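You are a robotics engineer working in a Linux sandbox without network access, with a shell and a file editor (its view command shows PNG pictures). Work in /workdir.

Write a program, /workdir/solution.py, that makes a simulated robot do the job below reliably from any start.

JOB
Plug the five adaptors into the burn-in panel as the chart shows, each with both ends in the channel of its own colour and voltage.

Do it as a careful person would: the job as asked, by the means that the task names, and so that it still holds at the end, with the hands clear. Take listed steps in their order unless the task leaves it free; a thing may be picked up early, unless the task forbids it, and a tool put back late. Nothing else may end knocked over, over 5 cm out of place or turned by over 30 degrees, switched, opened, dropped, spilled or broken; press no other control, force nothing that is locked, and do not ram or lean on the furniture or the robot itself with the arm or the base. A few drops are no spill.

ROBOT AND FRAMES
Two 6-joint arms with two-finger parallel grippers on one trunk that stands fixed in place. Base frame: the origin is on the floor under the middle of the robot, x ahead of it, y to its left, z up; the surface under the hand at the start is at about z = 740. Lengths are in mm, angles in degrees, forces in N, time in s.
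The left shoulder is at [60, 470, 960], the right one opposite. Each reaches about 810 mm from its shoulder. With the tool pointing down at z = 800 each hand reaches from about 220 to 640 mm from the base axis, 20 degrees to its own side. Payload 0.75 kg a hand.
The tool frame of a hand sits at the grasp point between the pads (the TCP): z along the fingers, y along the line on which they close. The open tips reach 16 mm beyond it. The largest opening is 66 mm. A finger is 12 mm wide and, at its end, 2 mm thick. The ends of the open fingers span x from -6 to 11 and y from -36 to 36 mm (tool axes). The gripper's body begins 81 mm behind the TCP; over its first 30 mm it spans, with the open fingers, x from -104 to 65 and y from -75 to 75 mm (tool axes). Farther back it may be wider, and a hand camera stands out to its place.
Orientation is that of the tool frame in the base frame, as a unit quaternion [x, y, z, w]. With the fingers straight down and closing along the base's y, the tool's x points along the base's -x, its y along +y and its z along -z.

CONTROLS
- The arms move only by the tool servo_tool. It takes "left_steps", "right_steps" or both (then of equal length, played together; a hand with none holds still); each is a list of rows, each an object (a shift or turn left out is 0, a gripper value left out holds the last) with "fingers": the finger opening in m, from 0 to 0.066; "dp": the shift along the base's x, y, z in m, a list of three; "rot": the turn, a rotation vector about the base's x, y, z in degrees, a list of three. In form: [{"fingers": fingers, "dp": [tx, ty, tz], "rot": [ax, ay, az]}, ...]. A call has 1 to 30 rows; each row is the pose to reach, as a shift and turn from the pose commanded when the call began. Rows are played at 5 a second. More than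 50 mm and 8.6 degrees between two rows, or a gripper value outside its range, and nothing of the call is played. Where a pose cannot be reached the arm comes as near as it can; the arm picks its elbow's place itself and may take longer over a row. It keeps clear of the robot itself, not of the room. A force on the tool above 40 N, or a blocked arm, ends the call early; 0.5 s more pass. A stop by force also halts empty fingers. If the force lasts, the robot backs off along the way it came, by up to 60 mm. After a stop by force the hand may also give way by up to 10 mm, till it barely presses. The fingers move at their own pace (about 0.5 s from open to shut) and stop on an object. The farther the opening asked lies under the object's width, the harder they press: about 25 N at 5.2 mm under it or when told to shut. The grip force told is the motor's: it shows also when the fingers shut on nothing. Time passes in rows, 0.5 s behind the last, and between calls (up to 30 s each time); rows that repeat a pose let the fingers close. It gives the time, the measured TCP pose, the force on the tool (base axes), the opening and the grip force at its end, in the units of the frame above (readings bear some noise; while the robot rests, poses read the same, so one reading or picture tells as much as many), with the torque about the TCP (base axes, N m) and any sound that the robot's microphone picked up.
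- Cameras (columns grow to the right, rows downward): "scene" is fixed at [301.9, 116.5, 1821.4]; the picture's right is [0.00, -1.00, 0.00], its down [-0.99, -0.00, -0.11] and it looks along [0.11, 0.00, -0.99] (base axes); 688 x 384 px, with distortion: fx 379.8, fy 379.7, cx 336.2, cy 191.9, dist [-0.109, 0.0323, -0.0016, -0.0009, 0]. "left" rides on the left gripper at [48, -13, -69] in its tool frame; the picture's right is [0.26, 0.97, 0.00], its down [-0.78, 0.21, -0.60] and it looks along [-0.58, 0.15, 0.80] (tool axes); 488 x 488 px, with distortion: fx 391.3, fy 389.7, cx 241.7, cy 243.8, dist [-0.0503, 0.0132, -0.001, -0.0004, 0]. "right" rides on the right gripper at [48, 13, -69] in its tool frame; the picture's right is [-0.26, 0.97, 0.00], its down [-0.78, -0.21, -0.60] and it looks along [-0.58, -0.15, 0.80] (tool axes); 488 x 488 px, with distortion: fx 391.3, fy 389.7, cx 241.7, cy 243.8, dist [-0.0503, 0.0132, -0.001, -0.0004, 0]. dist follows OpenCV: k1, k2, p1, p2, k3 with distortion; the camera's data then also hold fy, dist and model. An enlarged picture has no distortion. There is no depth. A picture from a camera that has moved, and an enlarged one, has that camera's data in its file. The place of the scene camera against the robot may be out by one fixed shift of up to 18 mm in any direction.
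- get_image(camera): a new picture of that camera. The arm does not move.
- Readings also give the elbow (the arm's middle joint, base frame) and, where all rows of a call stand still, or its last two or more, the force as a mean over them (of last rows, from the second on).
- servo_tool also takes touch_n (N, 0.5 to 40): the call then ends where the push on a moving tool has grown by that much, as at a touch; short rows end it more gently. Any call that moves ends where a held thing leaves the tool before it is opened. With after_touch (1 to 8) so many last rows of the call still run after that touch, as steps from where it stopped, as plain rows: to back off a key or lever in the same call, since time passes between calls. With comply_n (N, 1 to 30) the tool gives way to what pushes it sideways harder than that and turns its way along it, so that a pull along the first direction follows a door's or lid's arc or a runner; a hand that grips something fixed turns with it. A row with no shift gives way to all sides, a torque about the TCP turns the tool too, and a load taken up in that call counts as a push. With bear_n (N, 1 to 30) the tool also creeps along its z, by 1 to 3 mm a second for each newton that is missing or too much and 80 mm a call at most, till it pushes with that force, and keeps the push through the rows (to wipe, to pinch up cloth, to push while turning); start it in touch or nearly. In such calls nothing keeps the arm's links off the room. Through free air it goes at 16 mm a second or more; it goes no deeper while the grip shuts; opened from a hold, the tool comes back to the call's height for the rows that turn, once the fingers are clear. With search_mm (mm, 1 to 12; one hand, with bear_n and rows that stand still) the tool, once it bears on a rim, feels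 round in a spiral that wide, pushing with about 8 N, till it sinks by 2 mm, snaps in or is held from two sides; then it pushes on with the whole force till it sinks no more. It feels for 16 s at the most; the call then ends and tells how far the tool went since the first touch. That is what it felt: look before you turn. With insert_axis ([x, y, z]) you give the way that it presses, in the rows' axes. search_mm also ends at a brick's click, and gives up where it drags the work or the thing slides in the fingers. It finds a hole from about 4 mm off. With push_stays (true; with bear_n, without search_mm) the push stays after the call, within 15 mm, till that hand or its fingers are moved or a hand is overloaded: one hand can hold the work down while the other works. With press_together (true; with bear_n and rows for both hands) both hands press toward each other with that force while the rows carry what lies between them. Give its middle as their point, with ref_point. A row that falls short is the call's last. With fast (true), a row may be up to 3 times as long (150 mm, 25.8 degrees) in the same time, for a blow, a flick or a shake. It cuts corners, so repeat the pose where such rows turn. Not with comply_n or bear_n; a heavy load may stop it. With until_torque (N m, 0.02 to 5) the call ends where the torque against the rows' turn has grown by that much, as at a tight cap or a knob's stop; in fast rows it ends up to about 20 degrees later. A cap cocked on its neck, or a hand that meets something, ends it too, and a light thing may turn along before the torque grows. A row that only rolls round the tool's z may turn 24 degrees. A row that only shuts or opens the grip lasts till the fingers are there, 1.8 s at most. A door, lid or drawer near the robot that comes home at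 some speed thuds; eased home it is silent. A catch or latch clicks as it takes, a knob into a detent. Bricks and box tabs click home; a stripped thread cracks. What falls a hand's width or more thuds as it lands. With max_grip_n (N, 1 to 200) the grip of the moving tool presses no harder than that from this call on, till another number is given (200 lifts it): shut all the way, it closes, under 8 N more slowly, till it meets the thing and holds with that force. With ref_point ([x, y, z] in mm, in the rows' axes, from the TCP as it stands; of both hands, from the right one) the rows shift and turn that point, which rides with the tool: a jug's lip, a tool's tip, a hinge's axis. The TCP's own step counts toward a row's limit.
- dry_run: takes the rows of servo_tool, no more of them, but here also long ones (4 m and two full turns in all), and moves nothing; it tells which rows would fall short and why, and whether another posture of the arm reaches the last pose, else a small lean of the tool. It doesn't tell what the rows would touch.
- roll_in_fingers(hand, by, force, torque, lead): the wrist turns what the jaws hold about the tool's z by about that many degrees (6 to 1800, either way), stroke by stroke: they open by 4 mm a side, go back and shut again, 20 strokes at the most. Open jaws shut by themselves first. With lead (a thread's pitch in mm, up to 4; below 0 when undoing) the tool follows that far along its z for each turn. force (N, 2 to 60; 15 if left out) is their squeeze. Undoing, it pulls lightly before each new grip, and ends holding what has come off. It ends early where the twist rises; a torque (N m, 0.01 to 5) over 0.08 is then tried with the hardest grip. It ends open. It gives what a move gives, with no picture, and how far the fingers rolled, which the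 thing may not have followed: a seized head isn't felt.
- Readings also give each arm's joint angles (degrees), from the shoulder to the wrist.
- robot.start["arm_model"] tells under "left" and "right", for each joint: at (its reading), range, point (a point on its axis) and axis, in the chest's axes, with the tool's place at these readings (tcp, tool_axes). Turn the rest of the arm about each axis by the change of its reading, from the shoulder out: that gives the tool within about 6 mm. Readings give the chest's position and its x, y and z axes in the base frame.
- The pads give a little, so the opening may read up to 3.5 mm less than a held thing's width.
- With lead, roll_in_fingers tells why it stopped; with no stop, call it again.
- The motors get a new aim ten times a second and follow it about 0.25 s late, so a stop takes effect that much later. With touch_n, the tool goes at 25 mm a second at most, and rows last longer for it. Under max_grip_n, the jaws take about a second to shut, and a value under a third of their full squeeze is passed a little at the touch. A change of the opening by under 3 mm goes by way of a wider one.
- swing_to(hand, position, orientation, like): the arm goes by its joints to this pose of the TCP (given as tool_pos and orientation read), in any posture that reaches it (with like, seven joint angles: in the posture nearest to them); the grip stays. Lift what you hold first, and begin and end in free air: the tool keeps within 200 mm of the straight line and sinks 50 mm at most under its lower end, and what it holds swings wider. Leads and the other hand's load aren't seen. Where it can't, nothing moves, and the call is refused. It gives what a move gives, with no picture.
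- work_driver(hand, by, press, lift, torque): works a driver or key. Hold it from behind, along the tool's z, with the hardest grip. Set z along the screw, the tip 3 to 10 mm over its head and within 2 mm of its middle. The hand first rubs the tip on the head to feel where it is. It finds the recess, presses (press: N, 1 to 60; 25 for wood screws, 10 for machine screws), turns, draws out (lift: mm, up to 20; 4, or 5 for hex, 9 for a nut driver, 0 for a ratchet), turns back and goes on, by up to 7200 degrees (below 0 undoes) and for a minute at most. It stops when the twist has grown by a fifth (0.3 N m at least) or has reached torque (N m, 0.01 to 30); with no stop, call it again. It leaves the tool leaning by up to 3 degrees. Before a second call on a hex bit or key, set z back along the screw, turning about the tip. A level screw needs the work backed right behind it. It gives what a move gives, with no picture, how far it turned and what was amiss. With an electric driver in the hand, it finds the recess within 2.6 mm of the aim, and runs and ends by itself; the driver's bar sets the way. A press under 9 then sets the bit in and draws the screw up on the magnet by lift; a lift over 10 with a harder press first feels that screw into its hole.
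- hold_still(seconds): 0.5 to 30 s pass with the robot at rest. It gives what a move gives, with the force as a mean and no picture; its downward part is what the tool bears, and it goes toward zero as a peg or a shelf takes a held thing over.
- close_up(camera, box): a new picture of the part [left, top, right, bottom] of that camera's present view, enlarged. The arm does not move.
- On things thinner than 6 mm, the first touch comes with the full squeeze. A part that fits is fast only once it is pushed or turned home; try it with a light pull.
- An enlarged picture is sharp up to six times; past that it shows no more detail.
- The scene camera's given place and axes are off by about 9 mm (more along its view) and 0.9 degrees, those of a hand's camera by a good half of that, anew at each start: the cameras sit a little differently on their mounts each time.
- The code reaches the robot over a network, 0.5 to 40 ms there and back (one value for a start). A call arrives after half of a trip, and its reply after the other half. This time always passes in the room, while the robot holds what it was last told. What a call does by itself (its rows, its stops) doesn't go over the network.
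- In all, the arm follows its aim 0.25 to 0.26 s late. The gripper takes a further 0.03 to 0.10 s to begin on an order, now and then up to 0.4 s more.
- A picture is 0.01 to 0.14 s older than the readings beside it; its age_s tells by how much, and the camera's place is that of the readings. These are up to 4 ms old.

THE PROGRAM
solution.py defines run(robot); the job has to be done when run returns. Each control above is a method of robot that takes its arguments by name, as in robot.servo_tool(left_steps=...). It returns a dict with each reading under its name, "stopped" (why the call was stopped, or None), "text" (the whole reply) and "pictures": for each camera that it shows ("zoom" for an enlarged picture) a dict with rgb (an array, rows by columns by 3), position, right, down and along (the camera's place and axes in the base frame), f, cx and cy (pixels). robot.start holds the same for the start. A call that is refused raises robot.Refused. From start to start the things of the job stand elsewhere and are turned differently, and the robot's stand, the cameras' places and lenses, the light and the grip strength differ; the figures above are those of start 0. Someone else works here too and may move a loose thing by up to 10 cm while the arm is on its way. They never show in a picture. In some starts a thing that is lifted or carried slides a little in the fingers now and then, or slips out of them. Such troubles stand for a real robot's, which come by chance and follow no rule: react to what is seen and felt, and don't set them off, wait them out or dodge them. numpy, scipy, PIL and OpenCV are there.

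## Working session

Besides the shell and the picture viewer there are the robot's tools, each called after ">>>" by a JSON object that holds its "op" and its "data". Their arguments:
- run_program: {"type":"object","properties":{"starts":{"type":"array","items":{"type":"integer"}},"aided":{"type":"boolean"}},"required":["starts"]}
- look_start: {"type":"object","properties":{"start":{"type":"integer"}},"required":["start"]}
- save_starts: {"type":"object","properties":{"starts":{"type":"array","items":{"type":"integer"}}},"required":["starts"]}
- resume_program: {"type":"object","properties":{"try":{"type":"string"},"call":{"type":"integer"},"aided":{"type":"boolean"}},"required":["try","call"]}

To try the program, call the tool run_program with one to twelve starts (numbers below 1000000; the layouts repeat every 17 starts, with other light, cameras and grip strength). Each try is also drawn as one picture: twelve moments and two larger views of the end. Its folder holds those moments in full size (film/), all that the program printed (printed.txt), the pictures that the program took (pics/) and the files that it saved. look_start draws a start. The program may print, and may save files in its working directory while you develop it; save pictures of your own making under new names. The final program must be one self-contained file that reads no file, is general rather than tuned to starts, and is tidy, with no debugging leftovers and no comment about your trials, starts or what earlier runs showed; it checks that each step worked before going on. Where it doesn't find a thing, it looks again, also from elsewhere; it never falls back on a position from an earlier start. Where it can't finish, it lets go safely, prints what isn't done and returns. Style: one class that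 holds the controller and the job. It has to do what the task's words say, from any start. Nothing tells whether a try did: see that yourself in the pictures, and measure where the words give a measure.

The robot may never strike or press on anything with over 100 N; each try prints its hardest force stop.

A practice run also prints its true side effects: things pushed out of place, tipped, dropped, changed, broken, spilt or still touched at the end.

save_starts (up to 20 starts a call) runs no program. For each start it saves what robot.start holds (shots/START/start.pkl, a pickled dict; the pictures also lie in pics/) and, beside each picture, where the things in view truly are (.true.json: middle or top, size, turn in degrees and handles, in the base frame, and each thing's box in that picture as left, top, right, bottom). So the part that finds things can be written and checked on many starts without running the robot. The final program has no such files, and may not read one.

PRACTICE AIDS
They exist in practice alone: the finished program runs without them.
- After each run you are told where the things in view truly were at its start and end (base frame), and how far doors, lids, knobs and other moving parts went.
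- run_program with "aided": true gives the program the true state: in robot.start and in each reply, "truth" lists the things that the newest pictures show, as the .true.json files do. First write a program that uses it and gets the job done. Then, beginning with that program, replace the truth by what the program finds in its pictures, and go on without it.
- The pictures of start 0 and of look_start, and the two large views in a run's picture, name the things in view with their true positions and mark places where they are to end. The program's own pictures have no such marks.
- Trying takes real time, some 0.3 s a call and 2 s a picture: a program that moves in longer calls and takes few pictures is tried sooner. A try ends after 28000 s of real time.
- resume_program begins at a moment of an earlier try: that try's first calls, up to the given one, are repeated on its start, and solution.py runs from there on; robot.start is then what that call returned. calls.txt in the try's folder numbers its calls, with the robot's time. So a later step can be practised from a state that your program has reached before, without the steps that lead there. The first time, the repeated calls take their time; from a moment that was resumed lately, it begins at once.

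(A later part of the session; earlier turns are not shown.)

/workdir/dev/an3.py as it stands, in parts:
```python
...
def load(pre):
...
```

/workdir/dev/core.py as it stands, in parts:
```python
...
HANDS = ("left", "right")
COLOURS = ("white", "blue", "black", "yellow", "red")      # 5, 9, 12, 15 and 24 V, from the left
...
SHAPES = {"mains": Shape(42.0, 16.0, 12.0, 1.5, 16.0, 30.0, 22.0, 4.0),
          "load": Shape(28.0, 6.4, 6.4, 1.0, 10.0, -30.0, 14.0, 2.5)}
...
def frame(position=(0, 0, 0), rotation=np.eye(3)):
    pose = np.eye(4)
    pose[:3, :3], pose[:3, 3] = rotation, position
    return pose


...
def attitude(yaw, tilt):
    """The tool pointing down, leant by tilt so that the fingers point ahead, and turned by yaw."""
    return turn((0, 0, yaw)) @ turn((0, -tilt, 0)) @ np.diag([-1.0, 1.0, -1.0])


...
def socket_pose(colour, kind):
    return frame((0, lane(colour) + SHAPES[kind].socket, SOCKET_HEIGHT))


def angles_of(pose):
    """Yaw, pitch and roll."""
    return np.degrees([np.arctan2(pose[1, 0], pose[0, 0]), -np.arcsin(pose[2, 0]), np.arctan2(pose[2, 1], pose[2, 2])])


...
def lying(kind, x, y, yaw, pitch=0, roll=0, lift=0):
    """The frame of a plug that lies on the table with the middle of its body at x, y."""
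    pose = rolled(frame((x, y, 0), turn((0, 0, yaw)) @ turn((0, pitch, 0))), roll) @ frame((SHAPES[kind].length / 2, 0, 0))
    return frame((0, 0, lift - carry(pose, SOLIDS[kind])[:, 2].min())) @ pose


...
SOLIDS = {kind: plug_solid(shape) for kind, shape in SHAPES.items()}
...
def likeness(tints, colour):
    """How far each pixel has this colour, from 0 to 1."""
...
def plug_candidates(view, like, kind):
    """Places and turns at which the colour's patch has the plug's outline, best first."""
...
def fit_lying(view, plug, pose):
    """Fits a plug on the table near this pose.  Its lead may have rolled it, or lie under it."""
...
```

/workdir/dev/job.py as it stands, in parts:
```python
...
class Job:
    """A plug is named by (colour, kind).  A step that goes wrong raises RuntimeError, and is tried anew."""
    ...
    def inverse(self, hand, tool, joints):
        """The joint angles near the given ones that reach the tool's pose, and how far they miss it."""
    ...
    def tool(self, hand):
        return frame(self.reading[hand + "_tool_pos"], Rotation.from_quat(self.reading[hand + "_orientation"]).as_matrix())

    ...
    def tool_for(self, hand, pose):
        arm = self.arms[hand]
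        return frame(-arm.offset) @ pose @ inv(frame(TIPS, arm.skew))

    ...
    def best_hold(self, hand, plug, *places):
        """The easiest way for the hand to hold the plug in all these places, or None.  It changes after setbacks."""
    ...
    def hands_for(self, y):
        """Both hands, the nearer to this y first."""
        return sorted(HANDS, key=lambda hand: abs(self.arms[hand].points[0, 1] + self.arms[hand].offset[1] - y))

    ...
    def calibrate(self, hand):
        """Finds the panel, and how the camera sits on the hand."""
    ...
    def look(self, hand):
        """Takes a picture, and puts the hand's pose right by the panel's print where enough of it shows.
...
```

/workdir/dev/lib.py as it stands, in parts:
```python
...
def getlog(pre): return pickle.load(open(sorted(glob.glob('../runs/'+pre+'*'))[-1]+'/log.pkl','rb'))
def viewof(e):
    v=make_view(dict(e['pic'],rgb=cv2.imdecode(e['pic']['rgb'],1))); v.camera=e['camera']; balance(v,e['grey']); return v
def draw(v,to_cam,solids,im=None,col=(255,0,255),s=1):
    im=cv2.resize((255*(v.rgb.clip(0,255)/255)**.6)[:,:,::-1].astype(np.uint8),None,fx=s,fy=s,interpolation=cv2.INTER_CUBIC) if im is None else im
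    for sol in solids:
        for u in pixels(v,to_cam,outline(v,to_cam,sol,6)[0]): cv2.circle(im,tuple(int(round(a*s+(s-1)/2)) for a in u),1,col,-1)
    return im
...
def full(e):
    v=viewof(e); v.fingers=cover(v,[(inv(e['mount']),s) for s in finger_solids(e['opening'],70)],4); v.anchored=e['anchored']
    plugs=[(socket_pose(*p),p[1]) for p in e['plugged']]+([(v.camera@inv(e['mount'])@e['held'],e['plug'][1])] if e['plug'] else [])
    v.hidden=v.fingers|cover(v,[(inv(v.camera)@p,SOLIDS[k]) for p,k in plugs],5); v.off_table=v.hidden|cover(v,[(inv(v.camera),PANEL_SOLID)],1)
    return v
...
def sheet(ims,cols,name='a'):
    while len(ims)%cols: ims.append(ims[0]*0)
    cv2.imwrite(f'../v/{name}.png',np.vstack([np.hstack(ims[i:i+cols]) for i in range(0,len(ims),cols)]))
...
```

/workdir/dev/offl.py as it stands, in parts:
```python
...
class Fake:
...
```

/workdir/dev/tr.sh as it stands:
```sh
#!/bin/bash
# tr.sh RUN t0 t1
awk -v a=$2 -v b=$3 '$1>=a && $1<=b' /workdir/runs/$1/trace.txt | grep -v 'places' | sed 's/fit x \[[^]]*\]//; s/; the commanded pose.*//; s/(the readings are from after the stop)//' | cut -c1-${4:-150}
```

```bash
cd /workdir/dev; cat offl.py t3.py t2.py; ./tr.sh 014_start14 170 215 200
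```

```text
exec(open('core.py').read()); exec(open('job.py').read())
import pickle,glob,json,time,sys
np.set_printoptions(suppress=True,precision=1,linewidth=220)
def truth(s):
    t=json.load(open(glob.glob(f'../shots/{s}/pics/*scene*.true.json')[0])); return t if isinstance(t,list) else t.get('things',t)
class Fake:
    Refused=KeyError
    def __init__(r,s): r.start=pickle.load(open(f'../shots/{s}/start.pkl','rb'))
    def get_image(r,camera): return r.start
exec(open('offl.py').read())
j=Job(Fake(4))
for h in HANDS: j.calibrate(h); j.look(h)
for kind in SHAPES:
  plug=('yellow',kind)
  for y in (250,0,-130,-250):
    print(kind,y,'yaw -90..90')
    for x in (-25,-35,-45,-55,-65,-80):
        print('  ',x,''.join('#' if carry(lying(kind,x,y,yaw),[SHAPES[kind].pins,0,0])[0]>0 else next((h[0] for h in j.hands_for(y) if j.best_hold(h,plug,lying(kind,x,y,yaw)) is not None),'.') for yaw in range(-90,91,10)))
exec(open('offl.py').read())
j=Job(Fake(4))
for h in HANDS: j.calibrate(h); j.look(h)
j.bare[:]=1
plug=('yellow','mains')
def pu(hand,plug,hold): print(' pick',hand,angles_of(j.places[plug]@hold@inv(frame(rotation=attitude(0,0)))),end=''); j.h=hold
def ld(hand,spot): print(' lay',middle_of('mains',spot),angles_of(spot),'hand',angles_of(spot@j.h@inv(frame(rotation=attitude(0,0)))))
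j.pick_up,j.lay_down=pu,ld
for x,y,yaw,roll in ((-109,-235,26,89),(-109,100,26,89),(-60,0,0,90),(-100,250,-60,90),(-100,-350,60,90),(-100,0,120,0),(-100,0,180,0),(-100,-200,-140,0),(-100,200,150,90),(-30,0,90,0),(-30,200,-90,0),(-45,0,0,0),(-45,-218,0,0),(-280,0,0,0),(-280,300,0,0),(-280,-350,0,0),(-150,-400,0,30),(-60,100,180,0)):
    j.places={plug:lying('mains',x,y,yaw,0,roll)}; t=time.time(); print((x,y,yaw,roll),end='')
    try: j.shift(plug,j.middle(),'left')
    except RuntimeError as e: print(e)
    print('   %.1f s'%(time.time()-t))
print(j.arms['left'].limits)
  170     look 37 l 31 1.0  [-110.4   -2.1   20.7] d [-0.  -0.4 -1.8] [ 1.2  1.1 -0.2]
  170    measure_hold ->  n 50 share 0.81 shown 0.67 (-99 -2 23 y-1)
  174    look 38 l 233 1.0  [-133.6  -12.3   67.2] d [-0.5 -0.4  0.4] [-0.3  0.6 -0.4]
  174    found  n 49 share 0.86 shown 1.00 (-96 -8 6 y-8) score 2.64 [0.83, 0.86, 1.0, 1.0, 0.0]
  174   free_spot -> (-89 50 12 y0)
  174   pick_up left white mains 12
  176    MISS left [-123.7  152.2   72. ] [-0.7 -3.2  5.6] [-1.3  0.8 -0.1] [28.6, 15.3, 0.0, 117.6, 1.0, 32.9, -2.7]
  176    look 39 l 277 1.0  [-123.7  147.8   79.3] d [ 0.6 -1.2  1.7] [-1.9 -1.2  0.6]
  176    found  n 73 share 0.79 shown 1.00 (-81 131 12 y-26) score 2.57 [0.83, 0.79, 1.0, 1.0, 0.42]
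  178    look 40 l 138 1.0  [-106.3  143.3   34.1] d [-0.4  0.5 -0.2] [0.1 0.1 0.3]
  180    grip 30.6 [-21.3   0.   -4.1]
  180   lay_down left (-89 50 12 y0)
  183     look 41 l 84 1.0  [-110.5   57.    27.3] d [-1.   2.6 -0.8] [ 0.8  1.4 -1.1]
  183    measure_hold ->  n 108 share 0.91 shown 0.77 (-89 56 31 y-1)
  187    look 42 l 232 1.0  [-135.7   46.4   71.6] d [ 0.4 -1.4 -0.3] [0.3 0.2 0.4]
  187    found  n 88 share 0.94 shown 1.00 (-89 49 12 y1) score 2.81 [0.92, 0.94, 1.0, 1.0, 0.48]
  187  plug_in blue load
  187   pick_up left blue load 36
  189    MISS left [-145.9  261.9   52. ] [  3.4 -31.4  44.6] [0.1 3.5 1.4] [20.0, 0.2, 0.0, 144.0, -56.9, 2.1, 56.3]
  189    look 43 l 251 1.0  [-140.2  234.4   94.7] d [ 2.4  3.9 -1.9] [ 0.1 -1.9  1.7]
  189    found  n 49 share 0.91 shown 0.98 (-85 242 6 y-19) score 2.42 [0.83, 0.91, 0.98, 0.5, 0.0]
  190    MISS left [-112.8  251.7   25. ] [-26.9 -17.5  70.1] [-0.1  1.5  3.9] [19.9, 0.1, 0.0, 144.0, -58.6, 1.8, 57.9]
  190    look 44 l 251 1.0  [-139.8  234.3   95. ] d [-0.   0.1 -0. ] [ 0.2  0.  -0. ]
  191    MISS left [-98.4 246.8   3.9] [-40.4 -11.4  91.6] [-0.   1.3  3.8] [19.6, 0.1, 0.0, 144.0, -61.2, 1.5, 60.2]
  192    MISS left [-98.4 246.8   3.9] [-40.8 -11.2  89.2] [0.2 1.6 3.5] [19.4, 0.5, 0.0, 144.0, -61.5, 1.3, 60.0]
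  192    MISS left [-98.4 246.8   3.9] [-41.3 -10.8  86.9] [0.3 1.9 3.4] [19.3, 0.9, 0.0, 144.0, -62.4, 1.2, 60.9]
  193    MISS left [-98.4 246.8   3.9] [-41.3 -10.   85.4] [0.4 2.  3.5] [19.1, 1.2, 0.0, 144.0, -63.4, 1.0, 61.8]
  196     TROUBLE the fingers shut to 0.1 mm, not on the plug
  196  recover 
  196  survey 230 -195
  196   MISS left [-195.  230.  170.] [ 54.5   8.3 -78.8] [ -3.6 -28.9 -14.1] [19.5, 0.6, 0.0, 144.1, -60.7, 2.1, 59.9]
  196   look 45 l 108 1.0  [-140.5  238.2   91.2] d [-0.1 -0.1  0. ] [-0.1 -0.1 -0. ]
  196  plug_in blue load
  196   pick_up left blue load 12
  198    MISS left [-123.   255.1   67.9] [-9.   2.1 -6.4] [-0.4  1.7 -0.3] [13.4, 12.1, 0.0, 126.0, 5.5, 31.4, -14.9]
  198    look 46 l 227 1.0  [-133.5  248.4   64.8] d [-1.6 -8.7  3.2] [-2.7  0.4 -0.9]
  198    found  n 47 share 0.89 shown 1.00 (-85 242 6 y-18) score 2.69 [0.85, 0.89, 1.0, 1.0, 0.0]
  200    look 47 l 57 1.0  [-106.8  251.1   26.3] d [-0.3  1.6 -0.5] [0.5 0.5 0.8]
  202    grip 11.3 [-14.8   0.   -3.2]
  202   insert left
  206    MISS left [-46.8  94.   79.4] [ 0.7  3.9 -5.7] [1.3 0.4 0.5] [33.1, 32.5, 0.0, 88.6, -11.3, 51.0, 34.9]
  206     look 48 l 88 1.0  [-47.2  99.2  73.1] d [-1.1  1.3 -0.5] [ 0.4  1.4 -1.2]
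  206    measure_hold ->  n 48 share 0.86 shown 0.64 (-31 99 75 y-1)
  207     look 49 l 68 1.0  [-34.3  96.6  48.9] d [ 0.1  0.7 -0.2] [0.2 0.  0.1]
  207    measure_hold ->  n 49 share 0.88 shown 0.64 (-18 96 51 y-0)
  208     . None [-4.7  1.  -1.3] [-6.1, 3.3, 0.7]
  208     . None [-5.8 -0.6 -1.2] [5.9, -5.0, -2.7]
  209     . None [-1.7  0.6 -0.3] [-5.7, 4.0, 0.7]
  210     . 0 [ 0.5  0.1 -1.1] [-6.7, 3.4, 0.4]
  210     . 1.5 [ 2.5 -0.3 -1. ] [-6.2, 3.2, 1.4]
  212     . 3 [ 3.3 -0.2 -0.3] [-10.0, 3.3, -5.7]
  212     . 5 [ 3.8 -0.1  0.4] [-11.4, 4.3, -5.2]
  213     . 8 [ 8.1 -0.1  0.8] [-14.5, 5.7, 0.0]
  213    find_way_in -> True
  214     HEARD snap
  214     . 10 [10.7  0.1  0.5] [-27.1, 12.1, 3.2]
  215     . 1 [10.6 -0.   0.4] [-8.1, 3.6, 5.0]
```

```bash
cd /workdir/dev; ./tr.sh 014_start7 395 470 220 | head -70
```

```text
  395     . 1 [ 9.  -1.4 -0.4] [-5.4, 1.6, 1.8]
  398     . 8 [11.  -1.2  0.8] [-19.5, 6.0, 5.4]
  399     . 11 [11.2 -1.   0.8] [-24.7, 7.0, 6.2]
  400     . 1 [10.8 -0.8  1. ] [-4.4, 0.7, 4.9]
  402   confirm left white load
  402     look 76 l 92 1.0  [-48.1 215.4 109.7] d [ 1.8 -0.9 -0.8] [ 0.  -0.  -0.3]
  402    measure_gap -> -0.6  n 36 share 0.64 shown 1.00 (1 218 54 y-0)
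  402  clear_lane black
  402  plug_in black mains
  402   survey -133.9
  406    MISS right [-195.  -133.9  170. ] [ -1.    1.8 -10. ] [-0.8  0.1  0.3] [60.8, 39.3, 0.0, 57.5, -3.7, 78.7, 60.9]
  406    look 77 r 297 0.99  [-195.7 -135.4  159.9] d [ 0.3 -3.3 -0.1] [-0.5 -0.5 -0.8]
  406   free_spot -> (-158 -123 12 y30)
  406   pick_up left black mains -15
  417    MISS left [-74.1 -99.3  70.6] [ -5.7   7.6 -24.7] [2.5 4.3 0.4] [41.7, 72.3, 0.0, 17.8, 14.7, 94.5, -104.4]
  417    look 78 l 0 0.0 UNANCHORED [-79.8 -91.7  45.9] d [0. 0. 0.] [-0. -0.  0.]
  417    found None
  418    MISS left [ -62.3 -115.4   70.6] [-15.4   6.4 -17.7] [ 0.5  0.6 -0.7] [43.2, 71.7, 0.0, 17.4, 13.6, 91.5, -104.7]
  418    look 79 l 0 0.0 UNANCHORED [ -77.7 -109.    52.8] d [0. 0. 0.] [ 0. -0. -0.]
  418    found None
  419    MISS left [-85.9 -83.1  70.6] [ 3.7 -2.6 11.8] [-0.5 -0.7  0.3] [41.9, 55.6, 0.0, 43.7, 13.7, 80.0, -107.9]
  419    look 80 l 0 0.0 UNANCHORED [-82.2 -85.7  82.3] d [0. 0. 0.] [ 0. -0. -0.]
  419    found None
  419    TROUBLE the plug is not where it was
  419  recover 
  419  survey -70 -195
  425   MISS left [-160.   -77.9  112. ] [-1.2  1.3  0.2] [ 2.8  1.2 -0.9] [55.7, 40.4, 0.0, 66.0, -9.4, 74.3, 53.4]
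  426   look 81 l 365 1.0  [-198.5  -81.9  168.3] d [-4.2 -7.  -2. ] [-1.5  2.8 -2.1]
  426  plug_in black mains
  426   survey -139.1
  429    MISS left [-200.  270.  190.] [ 1.8 -1.3  8.3] [-1.   0.1  0.5] [14.9, -7.8, 0.0, 119.4, -4.0, 68.5, 14.9]
  431    MISS right [-195.  -139.1  170. ] [ 0.2  0.3 -6.4] [-0.7 -0.   1. ] [60.2, 38.2, 0.0, 58.9, -2.9, 78.1, 58.9]
  431    look 82 r 292 1.0  [-195.4 -138.7  163.7] d [-0.6  0.1  0.1] [ 0.1  0.1 -0. ]
  431   free_spot -> (-152 -121 12 y30)
  431   pick_up left black mains -15
  434    MISS right [-200. -420.  190.] [ 2.9 -0.4  6. ] [ 0.6  0.1 -0.8] [31.8, -2.0, 0.0, 112.8, 3.6, 67.1, 30.5]
  442    MISS left [-74.2 -99.1  70.5] [ 2.8  1.8 -7.3] [0.9 2.7 0.6] [39.8, 67.1, 0.0, 25.0, 17.5, 89.7, -104.5]
  442    look 83 l 0 0.0 UNANCHORED [-71.4 -97.3  63.2] d [0. 0. 0.] [ 0. -0. -0.]
  442    found None
  442    MISS left [ -62.3 -115.2   70.5] [-6.  11.1  1.7] [-0.4 -0.6  0.2] [40.5, 63.6, 0.0, 29.9, 16.6, 85.0, -105.6]
  442    look 84 l 0 0.0 UNANCHORED [ -68.3 -104.1   72.3] d [0. 0. 0.] [ 0.  0. -0.]
  442    found None
  443    MISS left [-86.1 -83.   70.5] [-11.9   2.2 -23. ] [ 2.   2.2 -0.5] [40.7, 56.1, 0.0, 49.7, 16.9, 76.9, -108.6]
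  443    look 85 l 0 0.0 UNANCHORED [-98.  -80.8  47.5] d [0. 0. 0.] [-0. -0.  0.]
  443    found None
  443    TROUBLE the plug is not where it was
  443  recover 
  444   MISS left [-81.3 -72.8 113. ] [ -1.1   3.2 -16.5] [1.2 1.1 0. ] [38.8, 56.7, 0.0, 39.1, 16.2, 88.7, -107.0]
  444  survey -70 -195
  450   MISS left [-160.   -69.8  112. ] [-0.1 -0.8 12.7] [ 4.4  1.7 -0.7] [56.0, 39.1, 0.0, 66.1, -13.0, 77.2, 56.3]
  451   MISS left [-195.  -70.  170.] [ 3.8 -5.5 -1. ] [ 0.1 -0.6  0.1] [57.3, 32.1, 0.0, 69.0, -8.2, 79.2, 57.1]
  451   look 86 l 350 1.0  [-190.8  -75.   167.9] d [ 0.4  0.6 -1.1] [0.3 0.1 0.1]
  451  plug_in black mains
  451   survey -138.8
  454    MISS left [-200.  270.  190.] [-2.  -0.7  6.1] [-0.9 -0.1  0.7] [15.0, -8.6, 0.0, 120.4, -3.9, 68.0, 15.0]
  456    MISS right [-195.  -138.8  170. ] [-1.8  1.3 -6.6] [-1.  -0.2  0.9] [60.6, 38.5, 0.0, 58.3, -3.4, 78.5, 59.3]
  456    look 87 r 289 1.0  [-196.  -137.9  163.5] d [ 0.8 -0.4  0.1] [ 0.  -0.1 -0.1]
  456   free_spot -> (-146 -116 18 y30 p-0 r42)
  456   pick_up left black mains -15
  459    MISS right [-200. -420.  190.] [5.9 1.5 5.1] [ 0.7 -0.1 -1.2] [32.0, -1.4, 0.0, 112.4, 3.6, 66.8, 30.9]
  466    MISS left [ -76.4 -103.9   74.9] [-0.7  9.8  9.1] [1.9 3.1 5.3] [40.3, 69.2, 0.0, 16.4, 16.7, 97.7, -96.6]
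  466    look 88 l 0 0.0 UNANCHORED [-77.2 -94.1  83.9] d [0. 0. 0.] [0. 0. 0.]
  466    found None
  468    MISS left [ -64.5 -119.9   74. ] [-14.5   7.5  -1.4] [-0.5 -0.2 -0.3] [42.0, 71.4, 0.0, 14.1, 16.1, 95.1, -101.6]
  468    look 89 l 0 0.0 UNANCHORED [ -78.9 -112.4   72.6] d [0. 0. 0.] [ 0. -0. -0.]
  468    found None
  468    look 90 l 0 0.0 UNANCHORED [-84.6 -87.2  76.6] d [0. 0. 0.] [-0.  0. -0.]
  468    found None
  468    TROUBLE the plug is not where it was
  468  recover 
```

```bash
cd /workdir/dev; cat ls.py; python ls.py 014_start7 420 3 77 78 79 80 81 82
```

```text
import sys,pickle,cv2,numpy as np,glob
d=sorted(glob.glob('/workdir/runs/'+sys.argv[1]+'*'))[-1]; size=int(sys.argv[2]); cols=int(sys.argv[3]); tags=sys.argv[4:]
L=pickle.load(open(d+'/log.pkl','rb')); ims=[]
for i,e in enumerate(L):
    if tags and e['tag'] not in tags and str(i) not in tags: continue
    im=cv2.resize(cv2.rotate(cv2.imdecode(e['pic']['rgb'],1)[:,:,::-1],cv2.ROTATE_180),(size,size),interpolation=cv2.INTER_AREA if size<488 else cv2.INTER_CUBIC)
    cv2.putText(im,f"{i} {e['hand'][0]} {e['tag']}",(3,14),0,.5,(255,0,255),1); ims.append(im)
while len(ims)%cols: ims.append(ims[0]*0)
cv2.imwrite('/workdir/v/a.png',np.vstack([np.hstack(ims[i:i+cols]) for i in range(0,len(ims),cols)]))
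```

View /workdir/v/a.png

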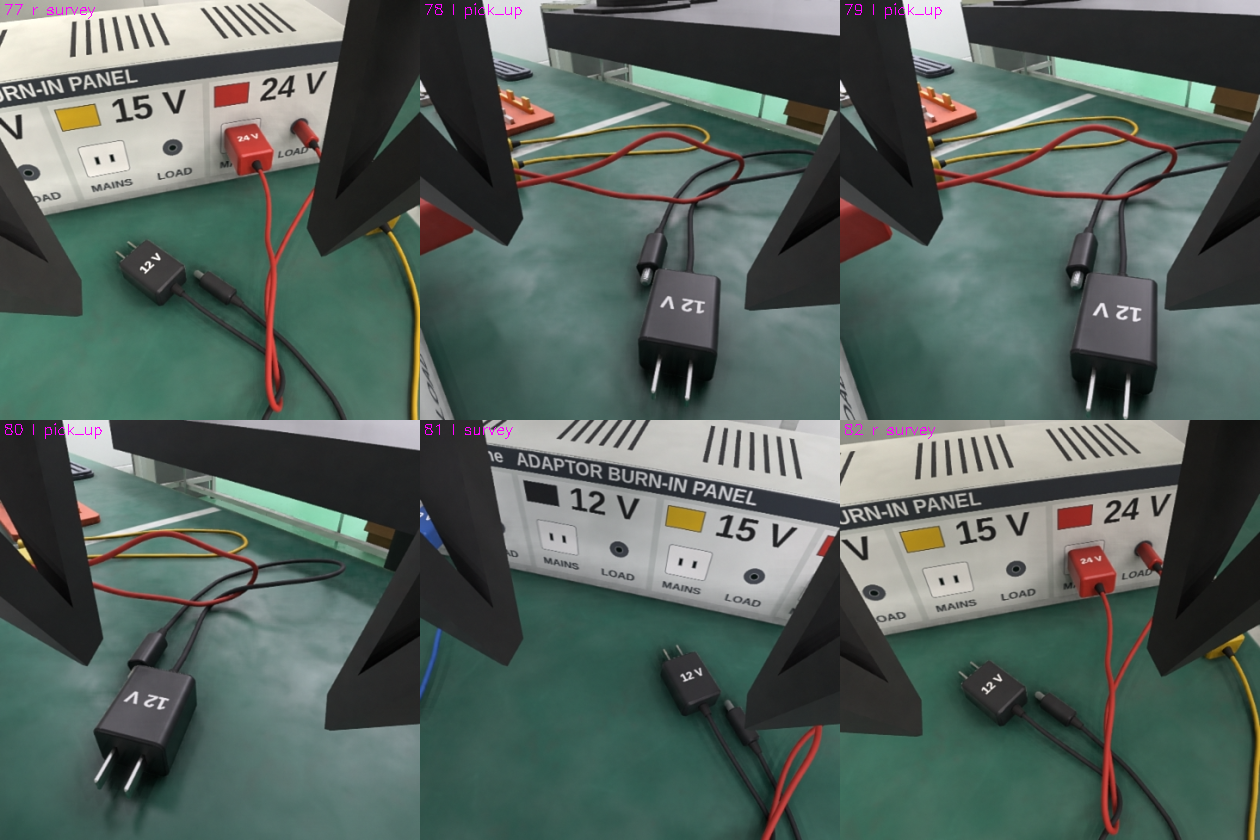

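```bash
cd /workdir/dev; cat lib.py; cat > p9.py <<'E'
exec(open('lib.py').read())
E

```

```text
exec(open('core.py').read())
import pickle,glob
np.set_printoptions(suppress=True,precision=2,linewidth=220)
def getlog(pre): return pickle.load(open(sorted(glob.glob('../runs/'+pre+'*'))[-1]+'/log.pkl','rb'))
def viewof(e):
    v=make_view(dict(e['pic'],rgb=cv2.imdecode(e['pic']['rgb'],1))); v.camera=e['camera']; balance(v,e['grey']); return v
def draw(v,to_cam,solids,im=None,col=(255,0,255),s=1):
    im=cv2.resize((255*(v.rgb.clip(0,255)/255)**.6)[:,:,::-1].astype(np.uint8),None,fx=s,fy=s,interpolation=cv2.INTER_CUBIC) if im is None else im
    for sol in solids:
        for u in pixels(v,to_cam,outline(v,to_cam,sol,6)[0]): cv2.circle(im,tuple(int(round(a*s+(s-1)/2)) for a in u),1,col,-1)
    return im
import sys
def full(e):
    v=viewof(e); v.fingers=cover(v,[(inv(e['mount']),s) for s in finger_solids(e['opening'],70)],4); v.anchored=e['anchored']
    plugs=[(socket_pose(*p),p[1]) for p in e['plugged']]+([(v.camera@inv(e['mount'])@e['held'],e['plug'][1])] if e['plug'] else [])
    v.hidden=v.fingers|cover(v,[(inv(v.camera)@p,SOLIDS[k]) for p,k in plugs],5); v.off_table=v.hidden|cover(v,[(inv(v.camera),PANEL_SOLID)],1)
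    return v
def crop(v,pose,kind,marks=None,size=400,solids=None,gamma=.6):
    T=inv(v.camera)@pose; c=pixels(v,T,[-SHAPES[kind].length/2,0,0]); r=SHAPES[kind].length*1.05*v.lens[0,0]/norm(carry(T,[-SHAPES[kind].length/2,0,0])); s=size/2/r
    M=np.array([[-s,0,size/2+s*c[0]],[0,-s,size/2+s*c[1]]])
    im=cv2.warpAffine((255*(v.rgb.clip(0,255)/255)**gamma)[:,:,::-1].astype(np.uint8),M,(size,size),flags=cv2.INTER_CUBIC)
    for sol in solids or [SOLIDS[kind]]:
        for u in pixels(v,T,outline(v,T,sol,5)[0]): cv2.circle(im,tuple(int(round(a)) for a in M@np.r_[u,1]),1,(255,0,255),-1)
    if marks is not None:
        for u in marks: cv2.circle(im,tuple(int(round(a)) for a in M@np.r_[u,1]),1,(0,255,0),-1)
    return im
def sheet(ims,cols,name='a'):
    while len(ims)%cols: ims.append(ims[0]*0)
    cv2.imwrite(f'../v/{name}.png',np.vstack([np.hstack(ims[i:i+cols]) for i in range(0,len(ims),cols)]))
def cone(kind,r0,r1,l):
    a=np.arange(16)*np.pi/8
    return np.vstack([np.c_[0*a+x-SHAPES[kind].length,r*np.cos(a),r*np.sin(a)] for x,r in((0,r0),(-l,r1))])
```

```bash
cd /workdir/dev; cat > p9.py <<'E'
exec(open('lib.py').read())
L=getlog('014_start7'); ims=[]
for i in (78,79,80,83,88):
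    e=L[i]; v=full(e); plug=('black','mains')
    c=plug_candidates(v,likeness(v.tints,'black'),'mains'); print(i,np.round(c,2)[:3],e['grey'])
    for s,x,y,yaw in c[:2]:
        f=fit_lying(v,plug,lying('mains',x,y,yaw)); print('   ',f.share,f.shown,f.x,angles_of(f.pose))
    im=draw(v,inv(v.camera)@f.pose,[SOLIDS['mains']]) if c else draw(v,np.eye(4),[])
    im[v.off_table>0]//=2
    lk=(likeness(v.tints,'black')*255).astype(np.uint8)
    ims+= [cv2.resize(im[::-1,::-1],(300,300)),cv2.resize(cv2.cvtColor(lk,cv2.COLOR_GRAY2BGR)[::-1,::-1],(300,300))]
sheet(ims,4)
E
python p9.py
```

```text
78 [] [156.14 157.5  157.47]
79 [] [156.14 157.5  157.47]
80 [] [156.14 157.5  157.47]
83 [] [172.54 173.68 174.11]
88 [] [180.07 182.19 182.61]
```

View /workdir/v/a.png

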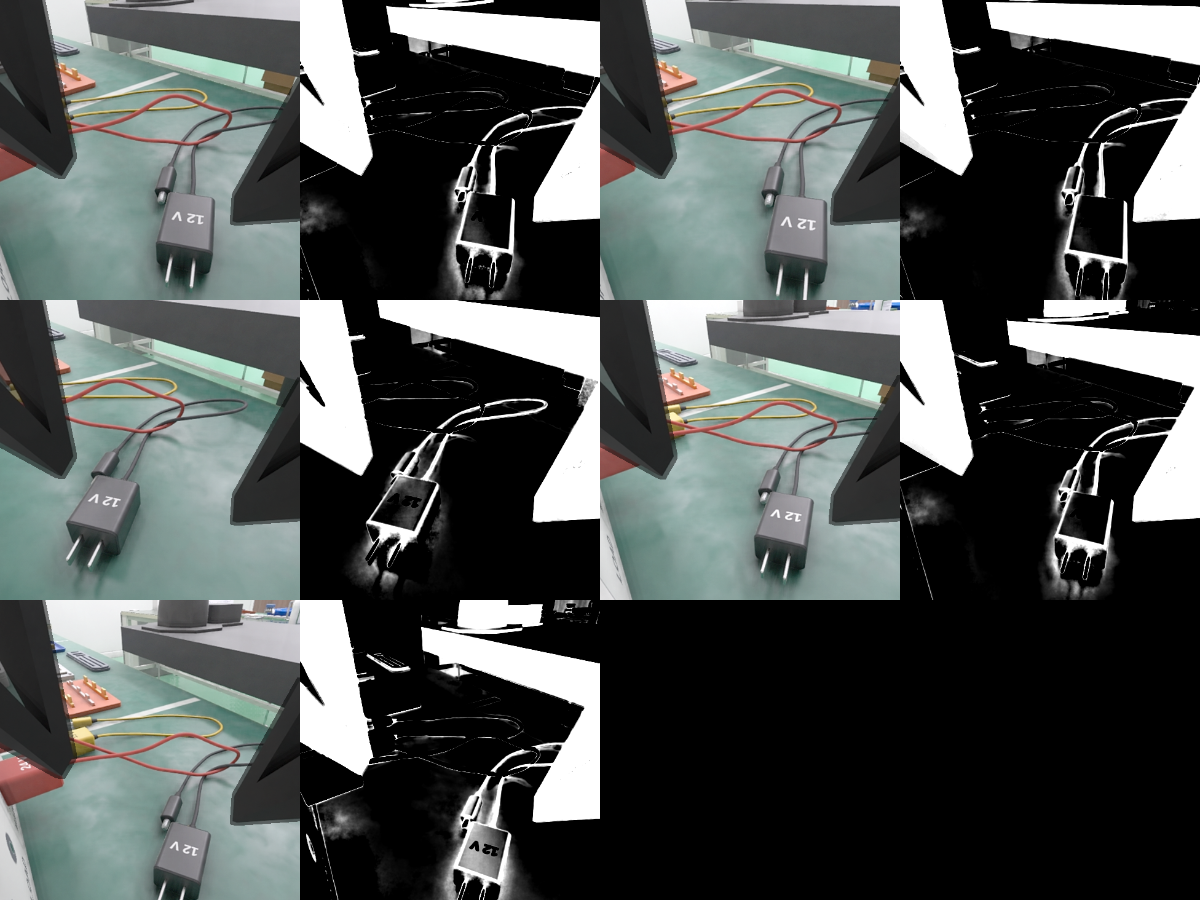

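```bash
cd /workdir/dev; cat > p10.py <<'E'
exec(open('lib.py').read())
L=getlog('014_start7')
for i in (70,72,74,76,77,78,79,80,81,82,83,88):
    e=L[i]; v=full(e)
    t=likeness(v.tints,'table')>0.8; t&=v.off_table==0
    fin=cv2.erode(v.fingers,np.ones((21,21)))>0
    p=e['places'].get(('black','mains'))
    s=''
    print(i,e['tag'],e['anchored'],e['grey'].round(),'table',np.median(v.tints[t],0) if t.any() else '', 'fing',np.median(v.tints[fin],0),'mean',v.rgb.mean().round())
    if i in(78,79,80):
        print('   top',v.tints[488-340,488-790+488 if 0 else {78:488-300,79:488-320,80:488-170}[i]], v.tints[488-385,{78:488-300,79:488-320,80:488-160}[i]])
E
python p10.py
```

```text
70 measure_hold True [163. 164. 165.] table [-0.15 -0.04  0.43] fing [-0.    0.    0.22] mean 83.0
72 pick_up True [169. 171. 172.] table [-0.15 -0.04  0.44] fing [-0.01 -0.    0.23] mean 99.0
74 measure_hold True [150. 152. 153.] table [-0.15 -0.04  0.46] fing [-0.    0.    0.25] mean 78.0
76 measure_gap True [156. 158. 157.] table [-0.16 -0.04  0.38] fing [0.   0.01 0.24] mean 113.0
77 survey True [202. 197. 189.] table [-0.16 -0.04  0.47] fing [-0.01 -0.    0.17] mean 107.0
78 pick_up False [156. 158. 157.] table [-0.11 -0.03  0.56] fing [-0.    0.    0.21] mean 85.0
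   top [0.01 0.02 0.62] [0.01 0.02 0.58]
79 pick_up False [156. 158. 157.] table [-0.11 -0.03  0.59] fing [-0.    0.    0.23] mean 89.0
   top [0.01 0.02 0.67] [0.01 0.02 0.61]
80 pick_up False [156. 158. 157.] table [-0.11 -0.03  0.58] fing [-0.    0.    0.23] mean 86.0
   top [0.01 0.02 0.58] [-0.07 -0.01  0.12]
81 survey True [173. 174. 174.] table [-0.16 -0.04  0.43] fing [0.   0.   0.24] mean 93.0
82 survey True [173. 168. 162.] table [-0.16 -0.05  0.47] fing [-0.01 -0.01  0.16] mean 91.0
83 pick_up False [173. 174. 174.] table [-0.11 -0.03  0.54] fing [-0.    0.    0.23] mean 101.0
88 pick_up False [180. 182. 183.] table [-0.11 -0.03  0.52] fing [0.   0.   0.21] mean 97.0
```

```bash
cd /workdir/dev; cat > t4.py <<'E'
exec(open('offl.py').read())
def J(j,hand,pose):
    arm=j.arms[hand]; tool=j.tool_for(hand,pose); ahead,aside=(tool[:3,3]-arm.points[0])[:2]; b=-arm.side*np.degrees(np.arctan2(aside,ahead))
    q,m=j.inverse(hand,tool,np.radians([b,35,85,0,45,b])); return np.degrees(q),m
for s in (4,14,9):
    j=Job(Fake(s))
    for h in HANDS: j.calibrate(h); j.look(h)
    print('start',s,j.arms['left'].offset)
    for c in COLOURS:
        for k in SHAPES:
            p=(c,k); so=socket_pose(*p); h=j.hands_for(so[1,3])[0]; hold=j.best_hold(h,p,so)
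            print(p,h,round(np.degrees(np.arctan2(hold[0,2],norm(hold[1:3,2])))),J(j,h,so@hold)[0],J(j,h,so@hold@frame((12,0,-68)))[0], J(j,h,frame((-22,0,28))@so@hold)[0][4].round())
print('table, pitch at grasp/back/cruise')
for x in (-40,-90,-150,-220):
  for y in (340,240,120,0,-100):
    row=[]
    for t in (12,25,36):
      for yaw in (-30,0,30):
        P=frame((x-14,y,4),attitude(yaw,t)); row.append('%3.0f/%3.0f/%3.0f'%(J(j,'left',P)[0][4],J(j,'left',P@frame((12,0,-68)))[0][4],J(j,'left',frame((0,0,88))@P)[0][4]))
      row.append('|')
    print(x,y,*row)
E
python t4.py
```

```text
start 4 [-539.3 -132.5 -740.3]
('white', 'mains') left 24 [  8.   24.4 110.7  -3.3  25.2  12.1] [  8.9  11.6 117.4  -3.3  31.4  12.7] 28.0
('white', 'load') left 24 [ 16.2  27.  105.5  -8.7  28.4  24.5] [ 17.8  14.7 112.3  -8.4  34.1  25.3] 31.0
('blue', 'mains') left 24 [ 24.8  29.3 101.7 -13.5  31.2  36.6] [ 27.2  17.5 108.2 -12.9  36.8  37.7] 33.0
('blue', 'load') left 24 [ 31.2  34.3  91.8 -14.9  37.1  43.1] [ 33.9  23.2  98.5 -14.6  42.   44.7] 39.0
('black', 'mains') left 24 [ 38.1  39.2  82.7 -16.3  42.7  49.9] [ 41.   28.6  89.5 -16.2  47.   51.9] 44.0
('black', 'load') left 24 [ 42.6  47.4  66.5 -15.7  51.5  52.1] [ 45.6  37.   74.3 -16.   54.8  54.5] 52.0
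('yellow', 'mains') left 24 [ 47.8  57.4  47.1 -15.4  61.8  54.8] [ 50.8  46.4  57.1 -16.   63.6  57.7] 62.0
('yellow', 'load') right 33 [ 52.6  58.2  50.9 -35.6  54.9  67.1] [ 56.6  47.   62.7 -36.6  56.6  71.1] 56.0
('red', 'mains') right 24 [ 46.6  48.5  67.  -26.4  50.2  58.6] [ 49.8  38.3  74.5 -26.2  53.9  60.4] 52.0
('red', 'load') right 24 [ 41.2  41.7  80.1 -27.7  42.5  56.7] [ 44.3  31.2  87.  -26.9  46.9  57.8] 44.0
start 14 [-543.8 -129.5 -739. ]
('white', 'mains') left 18 [ 10.3  25.4 109.4 -13.   26.3  20.1] [ 11.2  13.1 114.6 -11.   33.3  18.5] 29.0
('white', 'load') left 21 [ 18.7  27.4 106.3 -21.4  26.4  35.4] [ 20.5  15.3 112.3 -18.7  32.7  33.7] 29.0
('blue', 'mains') left 24 [ 27.9  29.3 104.2 -31.4  27.4  52.8] [ 30.6  17.5 110.8 -28.1  33.1  51.1] 30.0
('blue', 'load') left 24 [ 34.1  34.5  93.9 -29.7  34.2  55.6] [ 37.1  23.4 100.6 -27.9  39.3  55.5] 36.0
('black', 'mains') left 24 [ 40.9  39.7  84.1 -29.   40.9  59.8] [ 44.1  29.2  90.8 -27.9  45.6  60.5] 43.0
('black', 'load') left 24 [ 45.2  48.   67.5 -26.3  50.   59. ] [ 48.3  37.7  75.1 -26.1  53.6  60.7] 51.0
('yellow', 'mains') left 27 [ 51.1  57.   51.1 -28.5  57.7  62.8] [ 54.5  46.2  61.2 -28.9  59.9  65.7] 58.0
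('yellow', 'load') right 30 [ 49.7  57.6  48.3 -23.2  57.6  61.3] [ 53.3  46.3  59.9 -24.2  58.8  65.1] 58.0
('red', 'mains') right 24 [ 44.3  47.7  66.5 -17.5  51.5  55.4] [ 47.3  37.4  74.1 -17.7  54.9  57.7] 53.0
('red', 'load') right 24 [ 38.7  41.1  78.9 -17.4  44.4  51.4] [ 41.6  30.6  85.9 -17.4  48.5  53.4] 46.0
start 9 [-535.3 -130.8 -742.1]
('white', 'mains') left 21 [  7.3  24.1 110.2   1.6  27.5   4.6] [  8.1  11.6 116.    0.9  34.2   6. ] 30.0
('white', 'load') left 24 [ 15.9  25.7 107.9  -6.4  25.5  19.6] [ 17.6  13.2 114.5  -6.4  31.5  20.9] 28.0
('blue', 'mains') left 24 [ 24.7  27.9 104.2 -12.5  28.1  33.2] [ 27.2  16.  110.5 -12.1  33.9  34.5] 30.0
('blue', 'load') left 24 [ 31.2  32.8  94.6 -14.7  33.8  40.6] [ 34.   21.6 101.1 -14.4  38.9  42.2] 36.0
('black', 'mains') left 24 [ 38.3  37.6  85.7 -16.6  39.2  48. ] [ 41.3  27.1  92.2 -16.5  43.9  50. ] 41.0
('black', 'load') left 24 [ 42.9  45.5  70.2 -16.1  47.7  50.5] [ 45.9  35.2  77.5 -16.4  51.4  52.8] 49.0
('yellow', 'mains') left 24 [ 48.2  54.8  52.3 -16.   57.4  53.4] [ 51.2  44.3  61.2 -16.5  59.8  56.2] 58.0
('yellow', 'load') right 30 [ 50.5  57.3  49.6 -26.5  56.6  59.7] [ 54.1  46.1  60.8 -27.5  58.1  63.4] 57.0
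('red', 'mains') right 24 [ 45.1  47.3  67.7 -21.   50.2  54.2] [ 48.2  37.1  75.1 -21.   53.9  56.3] 51.0
('red', 'load') right 24 [ 39.5  40.7  80.2 -21.3  42.9  50.9] [ 42.5  30.2  87.1 -21.   47.3  52.5] 45.0
table, pitch at grasp/back/cruise
-40 340  36/ 43/ 49  31/ 38/ 45  30/ 38/ 44 |  24/ 30/ 36  10/ 16/ 26  16/ 23/ 29 |  24/ 28/ 30 -10/ -7/  9  18/ 21/ 22 |
-40 240  35/ 42/ 48  31/ 39/ 45  33/ 41/ 46 |  18/ 24/ 31  11/ 17/ 26  23/ 31/ 36 |  16/ 18/ 20  -9/  8/ 11  25/ 31/ 32 |
-40 120  38/ 44/ 51  37/ 43/ 50  41/ 48/ 53 |  17/ 22/ 31  20/ 26/ 33  35/ 42/ 46 |   6/  6/ 14  15/ 19/ 22  37/ 43/ 45 |
-40 0  47/ 51/ 59  48/ 53/ 59  53/ 60/ 64 |  25/ 28/ 37  34/ 38/ 44  50/ 57/ 60 |   7/  8/ 19  27/ 31/ 35  51/ 58/ 59 |
-40 -100  62/ 63/ 73  64/ 67/ 75  73/ 79/ 84 |  38/ 38/ 48  49/ 51/ 58  69/ 75/ 79 |  20/ 19/ 30  41/ 43/ 49  69/ 75/ 77 |
-90 340  30/ 39/ 45  25/ 34/ 41  24/ 34/ 40 |  20/ 28/ 33   5/ 13/ 22  12/ 20/ 26 |  25/ 28/ 29 -16/-11/  6  20/ 22/ 20 |
-90 240  28/ 37/ 43  25/ 34/ 41  27/ 37/ 42 |  13/ 20/ 27   6/ 14/ 23  20/ 29/ 33 |  18/ 18/ 18  15/ 12/  9  26/ 32/ 32 |
-90 120  32/ 39/ 46  31/ 39/ 45  35/ 44/ 49 |  11/ 17/ 26  17/ 24/ 30  32/ 41/ 44 |  -9/ -6/  9  18/ 21/ 22  36/ 44/ 45 |
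-90 0  41/ 46/ 53  42/ 49/ 54  48/ 56/ 59 |  20/ 24/ 33  30/ 36/ 41  47/ 54/ 57 |   5/  7/ 16  27/ 32/ 35  50/ 57/ 58 |
-90 -100  54/ 57/ 64  56/ 61/ 67  63/ 71/ 74 |  32/ 34/ 43  44/ 48/ 54  63/ 70/ 72 |  17/ 18/ 27  39/ 43/ 47  66/ 73/ 73 |
-150 340  23/ 35/ 41  18/ 30/ 37  17/ 30/ 36 |  18/ 26/ 31  -5/ 10/ 19  11/ 18/ 24 |  27/ 30/ 29 -25/-15/  5  25/ 24/ 21 |
-150 240  22/ 33/ 39  19/ 30/ 37  21/ 33/ 39 |  10/ 16/ 23   5/ 12/ 20  19/ 28/ 32 |  23/ 19/ 15  23/ 17/ 11  28/ 34/ 34 |
-150 120  25/ 34/ 41  26/ 35/ 41  30/ 41/ 45 |   5/ 12/ 22  15/ 23/ 29  31/ 40/ 43 | -15/ -9/  5  22/ 25/ 25  37/ 45/ 46 |
-150 0  35/ 41/ 48  37/ 44/ 50  43/ 52/ 55 |  15/ 21/ 29  28/ 35/ 40  45/ 53/ 55 |   9/ 10/ 15  29/ 35/ 36  50/ 58/ 59 |
-150 -100  47/ 51/ 58  50/ 56/ 61  57/ 65/ 68 |  28/ 31/ 39  41/ 47/ 52  59/ 67/ 69 |  16/ 19/ 25  39/ 45/ 47  64/ 72/ 72 |
-220 340  17/ 33/ 39  11/ 28/ 35  10/ 28/ 34 |  18/ 27/ 32 -13/ 10/ 19  14/ 19/ 24 |  32/ 34/ 32 -37/-18/  7  33/ 29/ 24 |
-220 240  14/ 29/ 36  11/ 27/ 34  15/ 31/ 37 |  12/ 13/ 21 -11/ 14/ 21  19/ 31/ 34 | -32/ 21/ 13  32/ 24/ 16  31/ 38/ 38 |
-220 120  19/ 30/ 37  20/ 32/ 38  26/ 38/ 43 |  -3/ 10/ 19  16/ 25/ 30  30/ 41/ 44 | -23/ 15/  6  27/ 31/ 30  39/ 48/ 49 |
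-220 0  29/ 37/ 43  33/ 41/ 46  39/ 49/ 52 |  13/ 20/ 27  28/ 36/ 40  44/ 53/ 55 |  15/ 17/ 17  32/ 39/ 40  51/ 60/ 60 |
-220 -100  41/ 47/ 53  45/ 52/ 57  52/ 61/ 64 |  25/ 30/ 37  40/ 47/ 51  57/ 66/ 67 |  19/ 23/ 27  41/ 48/ 50  64/ 73/ 73 |
```

```bash
cd /workdir/dev; cat > p11.py <<'E'
exec(open('lib.py').read())
for d in sorted(glob.glob('../runs/014_*'))+sorted(glob.glob('../runs/013_*'))[:6]:
    L=pickle.load(open(d+'/log.pkl','rb')); a=[]; u=[]
    for e in L[::3]:
        v=viewof(e); t=likeness(v.tints,'table')>0.8
        if t.mean()>0.1: (a if e['anchored'] else u).append(np.median(v.tints[t,2]))
    print(d,np.percentile(a,[0,10,50,90,100]),np.array(u)[:10])
E
python p11.py
```

```text
../runs/014_start1 [0.37 0.39 0.43 0.5  0.52] [0.49 0.43 0.49]
../runs/014_start10 [0.3  0.4  0.44 0.51 0.56] [0.56 0.5  0.47]
../runs/014_start11 [0.33 0.38 0.43 0.5  0.61] [0.49 0.53]
../runs/014_start12 [0.29 0.37 0.43 0.49 0.55] [0.65 0.55 0.5  0.48]
../runs/014_start13 [0.38 0.4  0.44 0.49 0.53] [0.47 0.39 0.45]
../runs/014_start14 [0.3  0.37 0.41 0.5  0.52] [0.63]
../runs/014_start15 [0.35 0.37 0.43 0.49 0.57] [0.55 0.45 0.44]
../runs/014_start16 [0.36 0.38 0.42 0.51 0.59] [0.56 0.51 0.54]
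../runs/014_start4 [0.35 0.37 0.45 0.52 0.59] [0.5  0.42 0.51]
../runs/014_start7 [0.35 0.37 0.43 0.49 0.52] [0.41 0.43 0.55 0.55 0.55 0.47 0.46 0.53 0.5  0.56]
../runs/014_start8 [0.31 0.37 0.46 0.5  0.57] [0.62 0.46]
../runs/014_start9 [0.28 0.36 0.43 0.49 0.52] [0.5  0.44 0.48 0.46 0.43]
../runs/013_start1 [0.36 0.37 0.44 0.51 0.58] [0.5  0.48 0.5  0.7  0.45 0.56]
../runs/013_start2 [0.36 0.38 0.43 0.51 0.56] [0.43 0.48 0.5  0.48]
../runs/013_start4 [0.37 0.39 0.45 0.51 0.58] [0.5  0.62 0.69 0.54 0.4  0.47]
../runs/013_start6 [0.37 0.38 0.43 0.49 0.51] [0.55 0.45 0.33 0.48 0.58]
../runs/013_start7 [0.35 0.36 0.41 0.5  0.55] [0.4  0.43 0.31 0.5 ]
../runs/013_start8 [0.33 0.34 0.46 0.5  0.53] [0.63 0.5  0.42 0.48 0.45]
```

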